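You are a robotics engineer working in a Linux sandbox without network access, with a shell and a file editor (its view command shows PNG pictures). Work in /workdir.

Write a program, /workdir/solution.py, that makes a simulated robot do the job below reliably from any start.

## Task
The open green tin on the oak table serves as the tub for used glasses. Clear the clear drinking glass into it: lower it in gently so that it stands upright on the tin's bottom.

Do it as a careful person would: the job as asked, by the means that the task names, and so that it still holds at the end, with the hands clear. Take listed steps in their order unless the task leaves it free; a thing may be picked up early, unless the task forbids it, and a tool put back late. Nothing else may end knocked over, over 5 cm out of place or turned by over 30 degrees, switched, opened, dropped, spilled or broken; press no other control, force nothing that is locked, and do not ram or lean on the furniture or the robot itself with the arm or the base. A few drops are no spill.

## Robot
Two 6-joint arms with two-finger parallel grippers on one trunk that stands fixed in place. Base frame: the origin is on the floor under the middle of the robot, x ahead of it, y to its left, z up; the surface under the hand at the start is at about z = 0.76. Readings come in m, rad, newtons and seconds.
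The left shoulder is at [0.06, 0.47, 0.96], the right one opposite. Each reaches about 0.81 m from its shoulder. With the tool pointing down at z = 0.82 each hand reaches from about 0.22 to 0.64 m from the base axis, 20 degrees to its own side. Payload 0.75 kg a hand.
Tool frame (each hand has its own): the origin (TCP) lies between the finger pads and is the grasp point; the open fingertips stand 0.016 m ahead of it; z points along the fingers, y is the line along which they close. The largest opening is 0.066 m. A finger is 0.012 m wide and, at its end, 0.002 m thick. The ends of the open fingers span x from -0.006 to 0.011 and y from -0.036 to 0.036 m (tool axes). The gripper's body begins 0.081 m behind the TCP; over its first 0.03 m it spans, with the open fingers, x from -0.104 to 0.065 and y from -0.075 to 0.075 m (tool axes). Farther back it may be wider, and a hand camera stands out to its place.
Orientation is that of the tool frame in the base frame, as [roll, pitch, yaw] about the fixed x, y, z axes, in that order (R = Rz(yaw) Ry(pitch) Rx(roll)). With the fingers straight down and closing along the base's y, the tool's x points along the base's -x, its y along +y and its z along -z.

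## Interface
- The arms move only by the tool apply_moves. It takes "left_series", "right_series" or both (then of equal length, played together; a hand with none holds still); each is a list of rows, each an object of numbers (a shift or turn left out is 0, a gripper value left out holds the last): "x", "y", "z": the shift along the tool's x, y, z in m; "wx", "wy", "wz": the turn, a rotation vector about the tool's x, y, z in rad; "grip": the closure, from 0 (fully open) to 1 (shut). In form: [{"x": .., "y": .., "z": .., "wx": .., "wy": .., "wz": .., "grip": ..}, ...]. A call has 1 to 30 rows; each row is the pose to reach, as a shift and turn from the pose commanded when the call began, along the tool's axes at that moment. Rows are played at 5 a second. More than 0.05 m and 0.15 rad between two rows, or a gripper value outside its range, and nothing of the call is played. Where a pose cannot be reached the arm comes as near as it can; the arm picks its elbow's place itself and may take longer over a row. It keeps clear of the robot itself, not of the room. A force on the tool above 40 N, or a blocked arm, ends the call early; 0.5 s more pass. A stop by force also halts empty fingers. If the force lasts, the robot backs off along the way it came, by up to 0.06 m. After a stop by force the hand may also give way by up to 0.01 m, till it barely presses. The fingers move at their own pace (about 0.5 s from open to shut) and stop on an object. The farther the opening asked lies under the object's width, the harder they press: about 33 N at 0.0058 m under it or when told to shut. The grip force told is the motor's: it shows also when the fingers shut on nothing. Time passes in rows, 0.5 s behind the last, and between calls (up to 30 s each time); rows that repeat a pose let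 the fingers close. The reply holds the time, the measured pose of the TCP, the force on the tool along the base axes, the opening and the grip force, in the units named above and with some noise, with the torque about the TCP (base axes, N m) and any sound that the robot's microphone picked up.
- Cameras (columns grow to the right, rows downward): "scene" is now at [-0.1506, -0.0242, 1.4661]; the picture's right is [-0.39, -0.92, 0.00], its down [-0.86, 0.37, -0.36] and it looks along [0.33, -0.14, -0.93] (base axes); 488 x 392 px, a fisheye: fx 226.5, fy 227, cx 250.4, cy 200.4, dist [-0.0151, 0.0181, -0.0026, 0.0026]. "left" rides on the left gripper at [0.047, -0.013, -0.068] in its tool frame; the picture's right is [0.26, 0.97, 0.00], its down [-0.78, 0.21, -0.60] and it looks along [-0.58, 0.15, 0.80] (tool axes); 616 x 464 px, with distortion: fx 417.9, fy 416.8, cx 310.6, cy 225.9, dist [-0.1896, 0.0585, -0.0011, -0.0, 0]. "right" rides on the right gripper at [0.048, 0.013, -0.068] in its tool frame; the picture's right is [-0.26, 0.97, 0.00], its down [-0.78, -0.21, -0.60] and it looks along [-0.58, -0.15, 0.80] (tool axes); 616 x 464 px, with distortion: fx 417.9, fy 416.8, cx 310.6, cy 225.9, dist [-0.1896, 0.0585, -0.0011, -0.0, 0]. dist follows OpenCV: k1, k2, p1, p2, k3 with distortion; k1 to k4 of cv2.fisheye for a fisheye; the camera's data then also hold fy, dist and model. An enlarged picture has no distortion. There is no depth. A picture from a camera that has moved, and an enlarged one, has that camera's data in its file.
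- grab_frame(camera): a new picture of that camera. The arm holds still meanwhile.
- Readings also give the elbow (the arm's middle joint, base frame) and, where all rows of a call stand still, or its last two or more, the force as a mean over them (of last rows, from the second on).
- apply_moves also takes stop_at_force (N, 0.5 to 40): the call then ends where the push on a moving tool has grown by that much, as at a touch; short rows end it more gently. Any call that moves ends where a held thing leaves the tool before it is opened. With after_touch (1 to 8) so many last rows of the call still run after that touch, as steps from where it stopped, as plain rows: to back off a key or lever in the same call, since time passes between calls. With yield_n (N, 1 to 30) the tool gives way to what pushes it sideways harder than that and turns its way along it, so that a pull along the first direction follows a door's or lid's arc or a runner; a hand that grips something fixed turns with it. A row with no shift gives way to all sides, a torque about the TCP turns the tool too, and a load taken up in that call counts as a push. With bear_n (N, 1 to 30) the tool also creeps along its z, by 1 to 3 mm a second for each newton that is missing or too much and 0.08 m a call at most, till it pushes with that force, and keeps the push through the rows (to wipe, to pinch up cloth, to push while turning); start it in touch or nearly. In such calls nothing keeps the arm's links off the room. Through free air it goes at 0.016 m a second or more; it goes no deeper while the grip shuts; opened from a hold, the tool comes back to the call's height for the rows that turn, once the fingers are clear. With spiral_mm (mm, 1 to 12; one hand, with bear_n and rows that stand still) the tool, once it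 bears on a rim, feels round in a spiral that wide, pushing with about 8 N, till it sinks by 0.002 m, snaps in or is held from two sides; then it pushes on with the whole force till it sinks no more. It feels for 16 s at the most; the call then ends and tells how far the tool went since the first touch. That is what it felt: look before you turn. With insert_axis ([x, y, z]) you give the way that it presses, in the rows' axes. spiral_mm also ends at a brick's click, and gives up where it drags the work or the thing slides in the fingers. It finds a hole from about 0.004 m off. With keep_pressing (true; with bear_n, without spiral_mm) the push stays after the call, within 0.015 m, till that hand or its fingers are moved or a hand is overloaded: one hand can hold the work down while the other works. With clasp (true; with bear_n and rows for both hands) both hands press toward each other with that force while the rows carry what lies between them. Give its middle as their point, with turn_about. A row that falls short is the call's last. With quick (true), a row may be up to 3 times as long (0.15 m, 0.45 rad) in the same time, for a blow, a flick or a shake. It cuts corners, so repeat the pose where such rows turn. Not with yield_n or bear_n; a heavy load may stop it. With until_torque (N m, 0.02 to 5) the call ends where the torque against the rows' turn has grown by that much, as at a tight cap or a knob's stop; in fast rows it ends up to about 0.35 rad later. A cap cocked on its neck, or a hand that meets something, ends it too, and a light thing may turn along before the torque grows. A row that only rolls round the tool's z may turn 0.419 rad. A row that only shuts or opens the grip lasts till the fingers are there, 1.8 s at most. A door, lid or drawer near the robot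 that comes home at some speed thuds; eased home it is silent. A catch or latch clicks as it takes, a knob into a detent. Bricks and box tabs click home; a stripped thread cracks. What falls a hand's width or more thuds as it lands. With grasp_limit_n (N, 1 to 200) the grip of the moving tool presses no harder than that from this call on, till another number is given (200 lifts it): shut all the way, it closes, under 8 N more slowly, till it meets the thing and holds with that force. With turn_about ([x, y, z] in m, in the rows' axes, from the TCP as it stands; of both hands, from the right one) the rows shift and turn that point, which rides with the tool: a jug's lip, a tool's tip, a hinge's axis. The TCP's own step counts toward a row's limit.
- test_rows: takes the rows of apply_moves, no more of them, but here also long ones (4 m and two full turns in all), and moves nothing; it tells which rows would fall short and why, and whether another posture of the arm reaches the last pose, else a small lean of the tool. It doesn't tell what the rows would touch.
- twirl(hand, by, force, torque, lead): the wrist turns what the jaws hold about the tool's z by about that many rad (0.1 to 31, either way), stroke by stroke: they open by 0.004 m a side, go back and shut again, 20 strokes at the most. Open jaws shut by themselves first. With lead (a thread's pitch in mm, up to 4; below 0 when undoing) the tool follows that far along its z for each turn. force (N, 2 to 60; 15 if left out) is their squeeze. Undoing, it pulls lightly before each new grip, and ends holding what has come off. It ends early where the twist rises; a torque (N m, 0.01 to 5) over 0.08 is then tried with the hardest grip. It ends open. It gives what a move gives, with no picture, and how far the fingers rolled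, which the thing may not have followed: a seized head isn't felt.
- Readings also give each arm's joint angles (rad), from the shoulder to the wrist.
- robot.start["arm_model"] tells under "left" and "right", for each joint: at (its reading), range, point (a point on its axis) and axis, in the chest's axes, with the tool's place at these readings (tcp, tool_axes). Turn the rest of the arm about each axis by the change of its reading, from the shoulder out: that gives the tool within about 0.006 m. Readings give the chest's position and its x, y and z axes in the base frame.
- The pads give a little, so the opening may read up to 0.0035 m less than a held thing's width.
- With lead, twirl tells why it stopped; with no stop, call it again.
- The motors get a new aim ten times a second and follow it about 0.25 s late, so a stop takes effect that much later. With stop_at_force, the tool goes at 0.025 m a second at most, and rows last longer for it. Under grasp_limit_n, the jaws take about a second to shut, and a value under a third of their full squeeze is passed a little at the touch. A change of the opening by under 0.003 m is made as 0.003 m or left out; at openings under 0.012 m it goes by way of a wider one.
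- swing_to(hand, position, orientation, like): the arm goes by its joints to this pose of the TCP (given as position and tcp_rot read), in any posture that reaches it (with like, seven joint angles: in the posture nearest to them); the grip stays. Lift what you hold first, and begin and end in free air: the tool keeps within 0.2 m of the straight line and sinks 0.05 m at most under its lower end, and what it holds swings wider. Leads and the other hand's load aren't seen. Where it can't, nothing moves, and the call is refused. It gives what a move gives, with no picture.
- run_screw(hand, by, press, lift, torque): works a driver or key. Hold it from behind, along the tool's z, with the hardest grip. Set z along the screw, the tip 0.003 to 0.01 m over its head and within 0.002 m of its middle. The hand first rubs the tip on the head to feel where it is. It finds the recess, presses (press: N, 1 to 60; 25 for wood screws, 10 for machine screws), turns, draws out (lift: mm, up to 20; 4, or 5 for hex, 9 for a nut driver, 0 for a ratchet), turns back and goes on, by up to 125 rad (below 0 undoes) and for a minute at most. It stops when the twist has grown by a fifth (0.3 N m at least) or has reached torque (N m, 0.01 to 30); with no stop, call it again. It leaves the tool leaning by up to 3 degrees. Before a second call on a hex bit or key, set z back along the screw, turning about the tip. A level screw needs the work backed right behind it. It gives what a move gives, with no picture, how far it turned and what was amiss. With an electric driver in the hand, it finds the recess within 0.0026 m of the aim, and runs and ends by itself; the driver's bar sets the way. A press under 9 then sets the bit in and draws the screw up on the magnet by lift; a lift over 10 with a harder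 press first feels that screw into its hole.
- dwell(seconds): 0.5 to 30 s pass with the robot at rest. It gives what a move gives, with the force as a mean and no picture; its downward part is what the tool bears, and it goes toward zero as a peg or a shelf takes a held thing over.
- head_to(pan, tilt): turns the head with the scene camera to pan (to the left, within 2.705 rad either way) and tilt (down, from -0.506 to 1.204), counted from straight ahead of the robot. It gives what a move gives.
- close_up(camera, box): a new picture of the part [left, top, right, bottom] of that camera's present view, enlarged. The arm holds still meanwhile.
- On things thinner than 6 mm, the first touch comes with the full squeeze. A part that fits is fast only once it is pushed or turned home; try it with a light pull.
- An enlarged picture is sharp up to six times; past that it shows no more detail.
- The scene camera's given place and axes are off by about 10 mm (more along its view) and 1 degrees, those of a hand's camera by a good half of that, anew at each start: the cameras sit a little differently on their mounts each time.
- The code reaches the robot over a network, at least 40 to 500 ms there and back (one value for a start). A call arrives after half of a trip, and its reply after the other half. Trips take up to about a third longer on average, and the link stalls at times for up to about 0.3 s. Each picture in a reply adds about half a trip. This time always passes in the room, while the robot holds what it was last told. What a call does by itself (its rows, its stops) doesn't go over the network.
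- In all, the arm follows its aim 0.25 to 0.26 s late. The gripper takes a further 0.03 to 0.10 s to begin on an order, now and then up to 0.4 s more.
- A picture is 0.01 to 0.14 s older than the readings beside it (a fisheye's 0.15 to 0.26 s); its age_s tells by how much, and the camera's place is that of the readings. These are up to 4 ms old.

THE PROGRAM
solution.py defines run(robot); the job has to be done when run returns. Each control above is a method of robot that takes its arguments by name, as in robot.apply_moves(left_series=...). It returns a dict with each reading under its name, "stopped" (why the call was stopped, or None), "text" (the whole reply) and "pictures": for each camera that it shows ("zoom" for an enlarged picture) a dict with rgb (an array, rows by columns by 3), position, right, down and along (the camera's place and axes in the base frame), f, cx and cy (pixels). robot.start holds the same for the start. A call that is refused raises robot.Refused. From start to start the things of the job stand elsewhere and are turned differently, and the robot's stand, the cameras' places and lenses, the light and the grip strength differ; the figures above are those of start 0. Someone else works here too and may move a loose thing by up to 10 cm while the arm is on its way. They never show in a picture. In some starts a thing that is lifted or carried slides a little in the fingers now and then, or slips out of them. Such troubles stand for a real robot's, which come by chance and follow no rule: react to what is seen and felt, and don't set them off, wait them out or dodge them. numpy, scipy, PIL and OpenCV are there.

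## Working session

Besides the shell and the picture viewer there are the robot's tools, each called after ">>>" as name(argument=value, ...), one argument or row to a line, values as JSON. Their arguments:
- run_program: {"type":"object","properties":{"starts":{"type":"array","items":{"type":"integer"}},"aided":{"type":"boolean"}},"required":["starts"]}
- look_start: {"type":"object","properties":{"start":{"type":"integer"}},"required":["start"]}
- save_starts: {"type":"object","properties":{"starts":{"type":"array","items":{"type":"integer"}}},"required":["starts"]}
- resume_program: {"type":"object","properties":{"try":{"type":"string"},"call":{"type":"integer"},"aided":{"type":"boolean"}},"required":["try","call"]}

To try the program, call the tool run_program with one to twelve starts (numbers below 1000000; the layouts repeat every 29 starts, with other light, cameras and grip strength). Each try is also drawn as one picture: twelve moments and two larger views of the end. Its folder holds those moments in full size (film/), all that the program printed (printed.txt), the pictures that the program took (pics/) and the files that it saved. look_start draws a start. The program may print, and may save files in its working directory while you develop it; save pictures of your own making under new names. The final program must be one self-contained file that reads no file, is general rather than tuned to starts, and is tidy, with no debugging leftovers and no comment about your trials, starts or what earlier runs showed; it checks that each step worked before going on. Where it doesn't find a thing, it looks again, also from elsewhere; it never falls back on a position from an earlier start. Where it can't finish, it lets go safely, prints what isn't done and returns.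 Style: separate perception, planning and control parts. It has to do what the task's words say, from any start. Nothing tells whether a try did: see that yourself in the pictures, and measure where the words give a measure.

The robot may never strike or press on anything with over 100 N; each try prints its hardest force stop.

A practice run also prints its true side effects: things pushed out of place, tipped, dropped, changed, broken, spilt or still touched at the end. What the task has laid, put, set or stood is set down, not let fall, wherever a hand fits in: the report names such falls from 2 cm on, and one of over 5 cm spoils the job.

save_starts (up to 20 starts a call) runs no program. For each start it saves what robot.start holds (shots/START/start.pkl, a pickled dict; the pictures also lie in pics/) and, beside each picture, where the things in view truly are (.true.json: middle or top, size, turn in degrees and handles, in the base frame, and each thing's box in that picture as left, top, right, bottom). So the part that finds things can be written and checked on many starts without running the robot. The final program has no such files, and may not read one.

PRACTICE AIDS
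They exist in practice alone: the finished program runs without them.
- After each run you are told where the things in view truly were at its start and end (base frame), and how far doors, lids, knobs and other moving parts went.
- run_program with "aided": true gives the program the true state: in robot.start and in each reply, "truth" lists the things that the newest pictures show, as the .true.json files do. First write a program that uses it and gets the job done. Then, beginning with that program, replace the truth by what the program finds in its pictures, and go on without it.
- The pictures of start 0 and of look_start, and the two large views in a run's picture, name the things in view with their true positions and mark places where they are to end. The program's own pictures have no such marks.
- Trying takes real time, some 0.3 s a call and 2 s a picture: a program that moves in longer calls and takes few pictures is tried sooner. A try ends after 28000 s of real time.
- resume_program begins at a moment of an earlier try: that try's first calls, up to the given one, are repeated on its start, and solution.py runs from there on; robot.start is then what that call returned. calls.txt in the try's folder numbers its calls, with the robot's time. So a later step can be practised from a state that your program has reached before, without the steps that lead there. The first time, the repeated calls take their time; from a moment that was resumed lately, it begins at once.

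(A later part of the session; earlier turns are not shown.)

```bash
cd /workdir && ls && wc -l src/*.py && cat build.sh
```

```text
__pycache__
build.sh
edge.py
exp2.py
exp_main.py
held.py
kin.py
lib_exp.py
mkexp.sh
mont.py
off1.py
off2.py
off3.py
pics
pinch.py
rect.py
relay.py
rings.py
runs
sheet.py
shots
sol.py
solution.py
src
src_v1
src_v2
start0
stops.py
summ.py
tab.py
tips0.py
tips1.py
tips2.py
tips3.py
view
   67 src/a_head.py
  278 src/b_perception.py
  275 src/c_planning.py
  425 src/d_control.py
   63 src/z_debug.py
 1108 total
#!/bin/bash
cat src/a_head.py src/b_perception.py src/c_planning.py src/d_control.py > solution.py
cp solution.py sol.py
[ "$1" = dev ] && cat src/z_debug.py >> solution.py
python3 -m py_compile solution.py && echo built
```

```bash
cd /workdir && cat src/a_head.py src/c_planning.py
```

```text
"""Stand the clear drinking glass upright in the open green tin.

The glass is wider than the jaws, so it is pinched by its wall, one finger
inside and one outside. The scene camera finds glass, tin and free table; the
hand cameras, calibrated on their own fingertips, give the exact places. Where
no arm has a good hold at both ends, the glass is first set down on the table
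where the other arm can take it.
"""
from collections import Counter
from contextlib import suppress
from dataclasses import dataclass, replace

import cv2
import numpy as np
from scipy import ndimage
from scipy.optimize import least_squares
from scipy.spatial.transform import Rotation

# The things (m).
TABLE_Z = 0.76
GLASS_HEIGHT = 0.092
GLASS_RADIUS = 0.040
RIM_RADIUS = 0.038          # to the middle of the wall, which shows as a dark ring
RIM_Z = TABLE_Z + GLASS_HEIGHT
TIN_HEIGHT = 0.085
TIN_RADIUS = 0.098
TIN_FLOOR = 0.004

# The robot (m).
SHOULDERS = {"left": np.array([0.06, 0.47, 0.96]), "right": np.array([0.06, -0.47, 0.96])}
UPPER_ARM, FOREARM, HAND_LENGTH = 0.306, 0.300, 0.200
STAND_FRONT = 0.22          # low fingers have to keep ahead of this x
FULL_OPENING = 0.066
PAD_X = 0.0025              # the pads' middle, along the tool's x
TIP_Z = 0.0165              # the fingertips, along the tool's z

UP = np.array([0.0, 0.0, 1.0])


def unit(vector):
    return vector / np.linalg.norm(vector, axis=-1, keepdims=True)


def level(vector):
    """The horizontal part of a vector."""
    return np.asarray(vector) * [1.0, 1.0, 0.0]


def apart(a, b):
    """The horizontal distance between points."""
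    return np.linalg.norm(level(np.asarray(a) - b), axis=-1)


def at_height(point, z):
    return level(point) + z * UP


def bearing(angle):
    """Horizontal unit vectors at these angles from the base's x."""
    return np.stack([np.cos(angle), np.sin(angle), np.zeros_like(angle)], axis=-1)


def turn_between(a, b):
    """The smallest rotation that takes the unit vector a to b."""
    return Rotation.align_vectors([b], [a])[0].as_matrix()


# ------------------------------------------------------------------ planning

# A nearly straight arm reads its joints' friction as a force that trips the force stop.
EASY_STRETCH = 0.555        # shoulder to wrist, up to which any move is free of that
PICK_STRETCH = 0.574        # at most, while lifting the glass
FULL_STRETCH = 0.585        # at most, at other times
SPARE_LEAN = np.radians(8.0)    # how far hand and glass may be tilted to gain reach
LEANS = np.radians(np.arange(0.0, 57.6, 2.5))
NEAR_LOOK_LEAN = np.radians(33.0)   # beyond it, the hand's camera sees the rim too much edge-on
WALL_ROLL = np.radians(5.0)     # the wall's taper, and the droop of the hanging glass
TIN_LIFT = TIN_HEIGHT + 0.04    # how high the glass is carried over the tin's rim
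TABLE_LIFT = 0.04               # and over bare table


@dataclass
class Pose:
    position: np.ndarray
    rotation: np.ndarray

    def shifted(self, by):
        return Pose(self.position + by, self.rotation)

    def turned(self, rotation_vector, about):
        turn = Rotation.from_rotvec(rotation_vector).as_matrix()
        return Pose(about + turn @ (self.position - about), turn @ self.rotation)

    def skewed(self, skew):
        return Pose(self.position, self.rotation @ skew)

    @property
    def wrist(self):
        return self.position - HAND_LENGTH * self.rotation[:, 2]


def tool_rotation(heading, lean, roll=0.0):
    """Fingers down, their tips leaning toward the heading, closing across it."""
    ahead = bearing(heading)
    z = np.sin(lean) * ahead - np.cos(lean) * UP
    y = np.cross(UP, ahead)
    return Rotation.from_rotvec(roll * ahead).as_matrix() @ np.column_stack([np.cross(y, z), y, z])


def heading_to(hand, point):
    offset = point - SHOULDERS[hand]
    return np.arctan2(offset[1], offset[0])


def nearest_shoulder(points):
    """The horizontal distance to it."""
    return np.min([apart(points, shoulder) for shoulder in SHOULDERS.values()], axis=0)


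def stretch(hand, pose):
    return np.linalg.norm(pose.wrist - SHOULDERS[hand])


def stretch_cost(distance, limit, spare):
    """Slight near the limit, clear within the spare reach beyond it, and steep past that."""
    beyond = distance - limit
    return (0.3 * np.clip(1.0 + beyond / 0.03, 0.0, 1.0) ** 2 + 40.0 * np.clip(beyond, 0.0, spare)
            + 200.0 * np.maximum(beyond - spare, 0.0))


def wrist_bend(hand, pose):
    """The sine of the angle by which the tool points below the forearm; the wrist flips at 0."""
    span = pose.wrist - SHOULDERS[hand]
    length = np.linalg.norm(span)
    cosine = (FOREARM ** 2 + length ** 2 - UPPER_ARM ** 2) / (2 * FOREARM * length)
    slope = np.arcsin(span[2] / length) - np.arccos(np.clip(cosine, -1.0, 1.0))
    return pose.rotation[:, 2] @ (np.sin(slope) * unit(level(span)) - np.cos(slope) * UP)


def within_reach(hand, pose, limit, skew, pivot_depth):
    """The pose, leant back about a point below it and then drawn toward the shoulder, as the arm needs."""
    axis = unit(np.cross(pose.position - SHOULDERS[hand], UP))
    for lean in np.linspace(0.0, SPARE_LEAN, 33):
        leant = pose.turned(lean * axis, pose.position - pivot_depth * UP)
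        span = leant.skewed(skew).wrist - SHOULDERS[hand]
        if np.linalg.norm(span) <= limit:
            return leant
    excess = np.linalg.norm(level(span)) - np.sqrt(max(limit ** 2 - span[2] ** 2, 0.01))
    return leant.shifted(-excess * unit(level(span)))


def path(hand, start, goal, speed):
    """The poses of an eased move, five a second. A nearly straight arm turns its elbow one way only."""
    shift = goal.position - start.position
    turn = Rotation.from_matrix(goal.rotation @ start.rotation.T).as_rotvec()
    count = int(np.clip(np.ceil(1.5 * max(np.linalg.norm(shift) / (0.2 * speed),
                                          np.linalg.norm(turn) / 0.12)), 1, 30))
    ends = stretch(hand, start), stretch(hand, goal)
    for time in np.arange(1, count + 1) / count:
        share = time ** 2 * (3 - 2 * time)
        pose = start.turned(share * turn, start.position).shifted(share * shift)
        if min(ends) > EASY_STRETCH:
            missing = np.interp(share, (0.0, 1.0), ends) - stretch(hand, pose)
            pose = pose.shifted(missing * unit(pose.wrist - SHOULDERS[hand]))
        yield pose


def rest_pose(hand, inward):
    """Drawn in and raised, with the arm turned toward the robot's middle by that angle."""
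    heading = -inward * np.sign(SHOULDERS[hand][1])
    return Pose(SHOULDERS[hand] + 0.22 * bearing(heading) + 0.14 * UP, tool_rotation(heading, 0.0))


def looking_pose(hand, point, distance, least_lean):
    """A pose from which the hand's camera sees the point between the fingertips."""
    camera = np.array([0.047, -0.013 * np.sign(SHOULDERS[hand][1]), -0.068])
    target = camera + distance * unit(np.array([0.012, 0.0, TIP_Z]) - camera)
    for lean in np.linspace(least_lean, np.radians(40.0), 9):
        rotation = tool_rotation(heading_to(hand, point), lean)
        pose = Pose(point - rotation @ target, rotation)
        if stretch(hand, pose) < PICK_STRETCH - 0.015:
            break
    return pose


@dataclass
class Hold:
    """A pinch of the glass's wall, on its left (side 1) or right (-1) as seen along the heading.

    Leaning the hand in the plane of the wall adds reach, but the finger then meets the rim
    sooner, so the pinch is shallower.
    """
    hand: str
    lean: float
    side: int
    skew: np.ndarray        # the hand's read orientation, in its true axes

    def by_lean(self, degrees, values):
        return np.interp(np.degrees(self.lean), degrees, values)

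    @property
    def depth(self):
        return self.by_lean([0, 20, 30, 40, 50, 60], [0.036, 0.028, 0.018, 0.011, 0.005, 0.001])

    @property
    def tin_setback(self):
        """How far short of the tin's middle the glass goes, to keep the camera off the tin's rim."""
        return self.by_lean([20, 45], [0.0, 0.025])

    def outward(self, heading):
        """From the glass's middle toward the pinch."""
        return self.side * np.cross(UP, bearing(heading))

    def pose(self, rim, heading):
        """The tool's pose when it pinches the glass whose rim has its middle at 'rim'."""
        rotation = tool_rotation(heading, self.lean, -self.side * WALL_ROLL)
        pinch = (rim + self.by_lean([0, 50], [0.0365, 0.0345]) * self.outward(heading)
                 + self.by_lean([20, 50], [0.001, 0.003]) * bearing(heading) - self.depth * UP)
        return Pose(pinch - PAD_X * rotation[:, 0], rotation)

    def pose_in_tin(self, tin, heading):
        place = tin - self.tin_setback * bearing(heading) - 0.005 * self.outward(heading)
        return self.pose(at_height(place, RIM_Z + TIN_FLOOR), heading)

    def approach(self, heading):
        """From the pinch to where the fingertips stand clear above the rim."""
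        rise = self.depth + TIP_Z * np.cos(self.lean) + 0.022
        return rise * UP - self.by_lean([0, 50], [0.014, 0.03]) * bearing(heading)

    def near_look(self, rim, heading):
        """Just above the glass, and upright enough to see into it."""
        hold = replace(self, lean=min(self.lean, NEAR_LOOK_LEAN))
        return hold.pose(rim, heading).shifted(hold.approach(heading) - 0.02 * hold.outward(heading))

    def strain(self, distance, placing):
        """The cost of a stretch of the arm; in placing, the spare lean may add to its reach."""
        if placing:
            spare = (HAND_LENGTH * np.cos(self.lean) + GLASS_HEIGHT) * SPARE_LEAN
            return stretch_cost(distance, FULL_STRETCH - 0.005, spare)
        return stretch_cost(distance, PICK_STRETCH, 0.0)

    def reach_cost(self, places, placing, lift=0.0, setback=0.0):
        """The strain of holding the glass over these places, at the best heading."""
        shoulder = SHOULDERS[self.hand]
        wrist = self.pose(np.array([-setback, 0.0, RIM_Z + lift]), 0.0).skewed(self.skew).wrist
        across = np.maximum(apart(places, shoulder) - np.linalg.norm(level(wrist)), 0.0)
        return self.strain(np.hypot(across, wrist[2] - shoulder[2]), placing)

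    def placing_cost(self, places, into_tin):
        if into_tin:
            return self.reach_cost(places, True, TIN_LIFT, self.tin_setback)
        return self.reach_cost(places, True, 0.015)

    @property
    def effort(self):
        return 1.0 + (self.lean / np.radians(35.0)) ** 3

    def refined(self, skew, rim, target, into_tin):
        """The hold with the lean that suits what its own hand has seen."""
        holds = [replace(self, lean=lean, skew=skew) for lean in LEANS]
        return min(holds, key=lambda hold: hold.effort + 2.0 * hold.reach_cost(rim, False)
                   + hold.placing_cost(target, into_tin))

    def crowding(self, pose, place, tin):
        """The cost of the low parts of the open hand coming near the tin's wall or the robot's stand."""
        parts = [[PAD_X, self.side * (FULL_OPENING / 2 + 0.01), 0.0], [PAD_X, -self.side * FULL_OPENING / 2, 0.0]]
        if self.lean > np.radians(33.0) and not in_tin(place, tin):
            parts.append([0.058, 0.0, -0.072])
        parts = pose.position + np.array(parts) @ pose.rotation.T
        to_tin = (apart(parts, tin) - TIN_RADIUS) * (-1.0 if in_tin(place, tin) else 1.0)
        return 60.0 * (max(0.025 - to_tin.min(), 0.0) + max(STAND_FRONT - parts[:, 0].min(), 0.0))

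    def best_heading(self, place, tin, placing):
        """The cost and heading that suit the arm best for taking or setting down the glass at a place."""
        options = []
        for turn in np.radians(np.arange(-90.0, 90.1, 3.0)):
            heading = heading_to(self.hand, place) + turn
            if placing and in_tin(place, tin):
                pose, cost = self.pose_in_tin(tin, heading).shifted(TIN_LIFT * UP), 0.0
            else:
                pose = self.pose(at_height(place, RIM_Z), heading)
                cost = self.crowding(pose, place, tin)
            cost += self.strain(stretch(self.hand, pose.skewed(self.skew)), placing)
            options.append((cost + 0.1 * turn ** 2 + 10.0 * max(0.3 - wrist_bend(self.hand, pose), 0.0), heading))
        return min(options)


@dataclass
class Leg:
    """One carry of the glass: into the tin, or to a spot on the table for another hold."""
    hold: Hold
    spot: np.ndarray        # None for the tin
    last_hand: str          # the hand that will reach into the tin
    feasible: bool


def in_tin(place, tin):
    return apart(place, tin) < TIN_RADIUS


def relay_spots(table, glass, tin):
    """Free spots on the table that the glass can reach at a low height, and a cost for tight ones."""
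    spots, room = table.points.reshape(-1, 3), table.clearance.ravel()
    free = (room > 0.038) & (spots[:, 0] > STAND_FRONT + 0.07) & (not in_tin(glass, tin))
    spots, room = spots[free], room[free]
    for share in np.linspace(0.2, 1.0, 9):
        on_way = glass + share * level(spots - glass)
        clear = (table.at(on_way) > 0.036) & (apart(on_way, tin) > TIN_RADIUS + GLASS_RADIUS + 0.03)
        clear |= (apart(on_way, glass) < 0.04) & (share < 1.0)
        spots, room = spots[clear], room[clear]
    return spots, 0.6 * (np.maximum(0.11 - room, 0.0) / 0.06) ** 2 + 0.3 * apart(spots, glass)


def plan_leg(glass, tin, table, failed):
    """The first leg of the easiest way into the tin; 'failed' counts fruitless tries by hand and side."""
    holds = [Hold(hand, lean, 1, np.eye(3)) for hand in SHOULDERS for lean in LEANS]
    effort = np.array([hold.effort + 0.3 * (failed[hold.hand, 1] + failed[hold.hand, -1]) for hold in holds])
    picking = effort + [hold.reach_cost(glass, False) for hold in holds]
    placing = np.array([hold.placing_cost(tin, True) for hold in holds])
    direct = picking + placing
    cost, hold, spot, last = direct.min(), holds[direct.argmin()], None, holds[direct.argmin()]

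    spots, tightness = relay_spots(table, glass, tin)
    if len(spots):
        first = picking[:, None] + [hold.placing_cost(spots, False) for hold in holds]
        second = (effort + placing)[:, None] + [hold.reach_cost(spots, False) for hold in holds]
        total = first.min(axis=0) + second.min(axis=0) + tightness
        best = total.argmin()
        if total[best] < cost:
            cost, spot = total[best], spots[best]
            hold, last = holds[first[:, best].argmin()], holds[second[:, best].argmin()]

    def side_cost(side):
        """A glass swings toward the pinch if it comes loose, so the side away from the table's edge is better."""
        option = replace(hold, side=side)
        taking, heading = option.best_heading(glass, tin, False)
        leaving, _ = option.best_heading(tin if spot is None else spot, tin, True)
        return taking + leaving - 0.2 * option.outward(heading) @ unit(level(glass)) + failed[hold.hand, side]

    return Leg(replace(hold, side=min((1, -1), key=side_cost)), spot, last.hand, cost < 24.0)
```

```bash
cd /workdir && cat src/d_control.py
```

```text
# ------------------------------------------------------------------- control

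class Setback(Exception):
    """A step did not work out; the job goes on from a fresh look."""


class Link:
    """The robot's calls, and its newest readings."""

    def __init__(self, robot):
        self.robot = robot
        self.readings = robot.start

    def call(self, name, **arguments):
        try:
            reply = getattr(self.robot, name)(**arguments)
        except self.robot.Refused as refusal:
            raise Setback(f"{name} was refused: {refusal}") from refusal
        if "time_s" in reply:
            self.readings = reply
        return reply

    def picture(self, camera):
        return self.call("grab_frame", camera=camera)["pictures"][camera]


class Arm:
    """One arm. Its joints are soft, so every move is reckoned from the measured pose."""

    TOUCH = 4.0             # N beyond the friction, at which a lowered glass stands
    OBSTACLE = 11.0         # N, more than the friction ever reads

    def __init__(self, link, hand):
        self.link, self.hand = link, hand
        self.skew = np.eye(3)               # the read orientation, in the true tool axes
        self.camera_offset = np.zeros(3)
        self.fingers_seen = 0.35            # how clearly they showed for that offset

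    def reading(self, name):
        return self.link.readings[f"{self.hand}_{name}"]

    @property
    def pose(self):
        return Pose(np.array(self.reading("position")),
                    Rotation.from_euler("xyz", self.reading("tcp_rot")).as_matrix())

    @property
    def true_pose(self):
        return self.pose.skewed(self.skew.T)

    @property
    def pinching(self):
        return 0.001 < self.reading("finger_gap") < 0.016 and self.reading("grip_force") > 5.0

    @property
    def bearing_down(self):
        """The force with which the arm presses down, taken across its length, where friction shows least."""
        span = self.pose.wrist - SHOULDERS[self.hand]
        across = unit(np.cross(np.cross(span, UP), span))
        return across @ self.reading("contact_force")

    def reachable(self, pose, limit=FULL_STRETCH):
        return within_reach(self.hand, pose, limit, self.skew, GLASS_HEIGHT * self.pinching)

    def eased(self, goal):
        """The goal, moved out a little if a nearly straight arm has to lift without turning its elbow.

        The friction of a straightening elbow offsets that of the rising shoulder in the force reading.
        """
        now, then = self.pose, goal.skewed(self.skew)
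        growth = stretch(self.hand, then) - stretch(self.hand, now)
        lifting = then.wrist[2] - now.wrist[2] > (-0.01 if self.bearing_down < -6.0 else 0.008)
        if lifting and stretch(self.hand, now) > EASY_STRETCH and -0.015 < growth < 0.003:
            return goal.shifted((0.003 - growth) * unit(then.wrist - SHOULDERS[self.hand]))
        return goal

    def play(self, rows):
        """Returns why the rows were stopped, if they were."""
        laden = self.pinching and "grip" not in rows[-1]
        stopped = self.link.call("apply_moves", **{f"{self.hand}_series": rows})["stopped"]
        if laden and not self.pinching:
            raise Setback("the glass slipped out of the fingers")
        return stopped

    def set_opening(self, *openings, shift=np.zeros(3)):
        row = dict(zip("xyz", map(float, self.pose.rotation.T @ shift)))
        self.play([{**row, "grip": 1.0 - opening / FULL_OPENING} for opening in openings])

    def missing(self, pose):
        """The shift and turn from the measured pose to another, in the tool's axes."""
        now = self.pose
        turn = Rotation.from_matrix(now.rotation.T @ pose.rotation).as_rotvec()
        return now.rotation.T @ (pose.position - now.position), turn

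    def step(self, goal, speed):
        """One move, without regard to where the arm ends up; returns why it was stopped, if it was."""
        names = ("x", "y", "z", "wx", "wy", "wz")
        return self.play([dict(zip(names, map(float, np.concatenate(self.missing(pose)))))
                          for pose in path(self.hand, self.pose, goal.skewed(self.skew), speed)])

    def move(self, goal, speed, tolerance):
        """Move, and make up for what the joints lag, till the tool is at the goal or as near as it reaches."""
        goal = self.reachable(goal)
        for _ in range(6):
            aim = self.eased(goal)
            stopped = self.step(aim, speed)
            shift, turn = self.missing(aim.skewed(self.skew))
            if np.linalg.norm(shift) < tolerance and np.linalg.norm(turn) < 0.015 + 3.0 * tolerance:
                return
            if stopped and stretch(self.hand, self.pose) < EASY_STRETCH:
                raise Setback(f"the {self.hand} arm was stopped: {stopped}")
            if self.bearing_down > self.OBSTACLE and goal.position[2] < self.pose.position[2]:
                break
        if np.linalg.norm(shift) > tolerance + 0.006:
            raise Setback(f"the {self.hand} arm does not get to its goal")

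    def rise_to(self, z):
        if self.pose.position[2] < z - 0.015:
            now = self.true_pose
            self.move(Pose(at_height(now.position, z), now.rotation), 0.12, 0.015)

    def lower_to_touch(self, goal):
        """Lower the glass in shrinking steps till something bears it; returns the height left to the goal."""
        friction = [3.0]
        for _ in range(60):
            before = self.pose.position[2]
            left = before - goal.position[2]
            limit = np.interp(left, [0.01, 0.025], [np.median(friction) + self.TOUCH, self.OBSTACLE])
            if left < -0.02 or self.bearing_down > limit:
                break
            drop = float(np.clip(0.22 * left, 0.003, 0.016))
            self.step(self.reachable(Pose(at_height(goal.position, before - drop), goal.rotation)), 0.04)
            if before - self.pose.position[2] > 0.7 * drop and self.bearing_down > 0.0:
                friction.append(self.bearing_down)
        return self.pose.position[2] - goal.position[2]

    def view(self):
        """A picture from the hand's camera, whose place is calibrated on the open fingers."""
        picture = self.link.picture(self.hand)
        if self.reading("finger_gap") > FULL_OPENING - 0.001:
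            offset, clarity = camera_offset(View(picture), self.pose)
            if clarity > self.fingers_seen:
                self.camera_offset, self.fingers_seen = offset, clarity
        return View(picture, self.pose.rotation @ self.camera_offset)

    def locate(self, circles, z):
        """The middle of the first circle that lies level at about that height, else None.

        The circle also tells how the hand truly leans.
        """
        for circle in filter(None, circles):
            centre, misread = straighten(circle, self.pose)
            if abs(centre[2] - z) < 0.025 and circle.normal[2] > np.cos(np.radians(12.0)):
                self.skew = self.pose.rotation.T @ misread @ self.pose.rotation
                return centre
        return None


class Head:
    """The scene camera; shift brings what it sees in line with what the hands see."""

    def __init__(self, link):
        self.link = link
        self.shift = np.zeros(3)
        self.picture = link.readings["pictures"]["scene"]

    def turn(self, pan, tilt):
        self.link.call("head_to", pan=float(pan), tilt=float(tilt))
        self.picture = self.link.picture("scene")

    def face(self, point):
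        sight = point - self.picture["position"]
        self.turn(np.arctan2(sight[1], sight[0]), np.arctan2(-sight[2], np.linalg.norm(level(sight))))

    def close_up(self, point, half):
        """An enlarged view of the surroundings of a point, or None if that is out of sight."""
        wide = View(self.picture, self.shift)
        size = np.array(wide.rgb.shape[1::-1])
        middle = wide.project(point)
        if np.any(middle < 20) or np.any(middle > size - 20):
            return None
        reach = np.clip(half * wide.pixels_per_metre(point), 38, 120)
        box = np.r_[np.maximum(middle - reach, 0), np.minimum(middle + reach, size - 1)]
        reply = self.link.call("close_up", camera="scene", box=[int(edge) for edge in box])
        return View(reply["pictures"]["zoom"], self.shift)

    def tin_near(self, place, set_height=False):
        """The middle of the tin's rim; with set_height, its known height corrects the camera's."""
        view = self.close_up(place, 0.22)
        for candidate in tin_candidates(view, place, 0.14, 0.007) if view else []:
            rim = fit_tin(view, candidate, 0.015)
            if rim and abs(rim.centre[2] - place[2]) < 0.06:
                if set_height:
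                    self.shift[2] += place[2] - rim.centre[2]
                    return at_height(rim.centre, place[2])
                return view.onto(rim.centre, place[2])
        return None

    def find_tin(self, pans):
        for pan in pans:
            self.turn(pan, 0.8)
            middle = np.array([0.3, 0.0, TABLE_Z + TIN_HEIGHT])
            for candidate in tin_candidates(View(self.picture, self.shift), middle, 1.1, 0.016):
                self.face(candidate)
                tin = self.tin_near(candidate, set_height=True)
                if tin is not None:
                    return tin
        return None

    def glass_near(self, place, half):
        view = self.close_up(place, half + 0.06)
        for rim in find_rims(view, place, half + 0.04, 0.015) if view else []:
            if rim.support > 0.62 and -0.025 < rim.centre[2] - RIM_Z < 0.055:
                return view.onto(rim.centre, RIM_Z)
        return None

    def find_glass(self, tin, likely):
        """Search where it is likely to be, then all within the arms' reach, outward from the tin."""
        tiles = level_grid(at_height(tin, RIM_Z) + [0.0, 0.15, 0.0], 1.5, 0.3).reshape(-1, 3)
        tiles = tiles[(nearest_shoulder(tiles) < 0.95) & (tiles[:, 0] > 0.0)]
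        tiles = sorted(tiles, key=lambda tile: apart(tile, tin))
        for tile in ([] if likely is None else [at_height(likely, RIM_Z)]) + tiles:
            glass = self.glass_near(tile, 0.18)
            if glass is not None and nearest_shoulder(glass) < 0.8:
                return glass
        return None


class Job:
    ROUNDS = 10
    TRAVEL_Z = 0.99

    def __init__(self, robot):
        link = Link(robot)
        self.arms = {hand: Arm(link, hand) for hand in SHOULDERS}
        self.head = Head(link)
        self.tin = self.glass = None
        self.aligned_to = None      # the hand by which the scene camera was last aligned
        self.pickup = None          # the pose in which the held glass was taken, and the way out of it
        self.last_try = None        # the last hold, and where the glass stood for it
        self.failed = Counter()     # fruitless tries, by hand and side
        self.lowered = False        # whether the last try set the glass down in the tin

    def do(self):
        """Work in rounds, each from a fresh look. Returns what is not done, or None."""
        trouble = "the glass is still outside the tin"
        for rounds_left in range(self.ROUNDS, -1, -1):
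            try:
                self.survey()
                if in_tin(self.glass, self.tin) and (self.lowered or not rounds_left):
                    return None if self.lowered else "the glass fell into the tin"
                if rounds_left:
                    self.carry_once()
            except Setback as setback:
                trouble = str(setback)
                print(f"Setback: {trouble}.")
                self.let_go()
        return trouble

    def rest(self, inward=0.0):
        for hand, arm in self.arms.items():
            goal = rest_pose(hand, inward)
            if np.linalg.norm(arm.pose.position - goal.position) > 0.04:
                arm.rise_to(self.TRAVEL_Z)
                arm.move(goal, 0.24, 0.03)
            if arm.reading("finger_gap") < FULL_OPENING - 0.002:
                arm.set_opening(FULL_OPENING)

    def survey(self):
        """Find tin and glass with the scene camera, moving head and arms where they are hidden."""
        for inward, pans in ((0.0, (0.0,)), (1.3, (0.0, 0.8, -0.8)), (-0.5, (0.0, 0.8, -0.8))):
            self.rest(inward)
            tin = None if self.tin is None else self.head.tin_near(self.tin)
            if tin is None:
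                tin, self.aligned_to = self.head.find_tin(pans), None
            self.tin = tin
            glass = None if tin is None else self.head.find_glass(tin, self.glass)
            if glass is not None:
                self.glass = glass
                return
        raise Setback("the tin is not to be seen" if self.tin is None else "no upright glass is to be seen")

    def plan(self):
        middle = at_height((self.glass + self.tin) / 2, TABLE_Z)
        view = self.head.close_up(middle, 0.38) or View(self.head.picture, self.head.shift)
        return plan_leg(self.glass, self.tin, map_table(view, middle, self.glass), self.failed)

    def carry_once(self):
        if self.last_try and apart(self.last_try[1], self.glass) < 0.03:
            self.failed[self.last_try[0].hand, self.last_try[0].side] += 1
        self.last_try, self.lowered = None, False
        leg = self.plan()
        if self.aligned_to != leg.last_hand:
            self.align_head(self.arms[leg.last_hand])
            self.survey()
            leg = self.plan()
        if not leg.feasible:
            raise Setback("the glass or the tin is out of the arms' reach")
        self.last_try = leg.hold, self.glass
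        hold, rim = self.pick(leg)
        if leg.spot is None:
            self.put_in_tin(hold, rim)
        else:
            self.put_on_table(hold, rim, leg.spot)

    def align_head(self, arm):
        """See the tin with a hand and with the scene camera at once, and remove the difference."""
        arm.move(looking_pose(arm.hand, self.tin, 0.34, np.radians(20.0)), 0.24, 0.02)
        view = arm.view()
        rims = (fit_tin(view, place, 0.08) for place in tin_candidates(view, self.tin, 0.16, 0.007))
        by_hand = arm.locate(rims, self.tin[2])
        by_head = self.head.tin_near(self.tin)
        if by_hand is None or by_head is None or apart(by_hand, by_head) > 0.09:
            raise Setback("the hand and the scene camera do not see the tin alike")
        self.head.shift += level(by_hand - by_head)
        self.tin, self.aligned_to = by_head + level(by_hand - by_head), arm.hand

    def see_rim(self, arm, expected, half):
        rim = arm.locate(find_rims(arm.view(), expected, half, 0.08), RIM_Z)
        if rim is None or apart(rim, expected) > 0.045:
            raise Setback("the glass is no longer where it was seen")
        return rim + 0.001 * UP

    def pick(self, leg):
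        """Pinch the glass; returns the hold taken and where the rim was."""
        arm = self.arms[leg.hold.hand]

        def suit(rim):
            target = self.tin if leg.spot is None else rim + leg.spot - self.glass
            hold = leg.hold.refined(arm.skew, rim, target, leg.spot is None)
            return hold, hold.best_heading(rim, self.tin, False)[1]

        arm.move(looking_pose(arm.hand, self.glass, 0.23, max(leg.hold.lean - 0.4, 0.0)), 0.24, 0.02)
        rim = self.see_rim(arm, self.glass, 0.12)
        hold, heading = suit(rim)
        for _ in range(3):
            arm.move(hold.near_look(rim, heading), 0.12, 0.005)
            before, rim = rim, self.see_rim(arm, rim, 0.06)
            hold, heading = suit(rim)
            if np.linalg.norm(rim - before) < 0.01:
                break
        pinch, way_in = hold.pose(rim, heading), hold.approach(heading)
        if hold.lean > NEAR_LOOK_LEAN:      # the hand dips while the elbow bends
            arm.step(arm.reachable(pinch.shifted(way_in + 0.03 * UP)), 0.08)
        arm.move(pinch.shifted(way_in), 0.08, 0.006)
        arm.move(pinch.shifted(0.4 * way_in), 0.06, 0.004)
        arm.move(pinch, 0.04, 0.0025)
        arm.set_opening(0.03, 0.016, 0.0)
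        if not arm.pinching:
            raise Setback("the fingers missed the glass's wall")
        self.pickup = arm.reachable(pinch), way_in
        return hold, rim

    def lift(self, arm, height):
        for rise in sorted({TABLE_LIFT, height}):
            limit = max(PICK_STRETCH, stretch(arm.hand, arm.pose))
            arm.move(arm.reachable(self.pickup[0].shifted(rise * UP), limit), 0.08, 0.008)

    def put_on_table(self, hold, rim, spot):
        """Carry the glass toward the spot, as far as the arm reaches, and set it down."""
        arm, way = self.arms[hold.hand], level(spot - self.glass)
        for share in np.linspace(1.0, 0.0, 41):
            heading = hold.best_heading(rim + share * way, self.tin, True)[1]
            goal = hold.pose(rim + share * way, heading)
            if apart(arm.reachable(goal).position, goal.position) < GLASS_HEIGHT * SPARE_LEAN + 0.002:
                break
        self.lift(arm, TABLE_LIFT)
        arm.move(goal.shifted(TABLE_LIFT * UP), 0.1, 0.006)
        self.set_down(arm, goal, hold.approach(heading))
        self.glass = self.glass + share * way

    def put_in_tin(self, hold, rim):
        arm = self.arms[hold.hand]
        misread_height = rim[2] - RIM_Z - TIN_FLOOR * in_tin(self.glass, self.tin)
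        self.lift(arm, TIN_LIFT)
        seen = self.head.tin_near(self.tin)
        for _ in range(3):
            if seen is None:
                break
            self.tin = seen
            heading = hold.best_heading(self.tin, self.tin, True)[1]
            goal = hold.pose_in_tin(self.tin, heading).shifted(misread_height * UP)
            above = arm.reachable(goal.shifted((TIN_LIFT - TIN_FLOOR) * UP))
            if apart(above.position, goal.position) + hold.tin_setback > 0.04:
                raise Setback("the tin is out of this hold's reach")
            arm.move(above, 0.12, 0.006)
            seen = self.head.tin_near(self.tin)
            if seen is not None and apart(seen, self.tin) < 0.015:
                self.set_down(arm, goal, hold.approach(heading))
                self.glass = self.tin
                return
        raise Setback("the tin is not to be seen where it was")

    def set_down(self, arm, goal, way_out):
        """Lower the glass till it stands, open, and draw the fingers out of it."""
        if not -0.02 < arm.lower_to_touch(goal) < 0.05:
            raise Setback("the glass did not come to stand at the height expected")
        self.pickup, self.lowered = None, in_tin(goal.position, self.tin)
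        arm.set_opening(0.014, 0.042, shift=0.005 * UP)
        arm.move(arm.true_pose.shifted(way_out + 0.01 * UP), 0.06, 0.012)

    def let_go(self):
        """Stand a glass that is still held back where it was taken, and free the fingers."""
        for arm in self.arms.values():
            if arm.pinching and self.pickup:
                pinch, way_out = self.pickup
                with suppress(Setback):
                    if apart(arm.pose.position, pinch.position) > 0.04:
                        high = pinch.shifted(TIN_LIFT * UP)
                        arm.rise_to(high.position[2])
                        arm.move(high, 0.1, 0.008)
                with suppress(Setback):
                    below = at_height(arm.pose.position, pinch.position[2])
                    self.set_down(arm, Pose(below, pinch.rotation), way_out)
            if not arm.pinching and arm.reading("finger_gap") < 0.03:
                with suppress(Setback):
                    arm.set_opening(0.042)


def run(robot):
    undone = Job(robot).do()
    if undone:
        print(f"Not done: the glass was not lowered to stand in the tin ({undone}).")
    else:
        print("Done: the glass stands upright in the tin.")
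```

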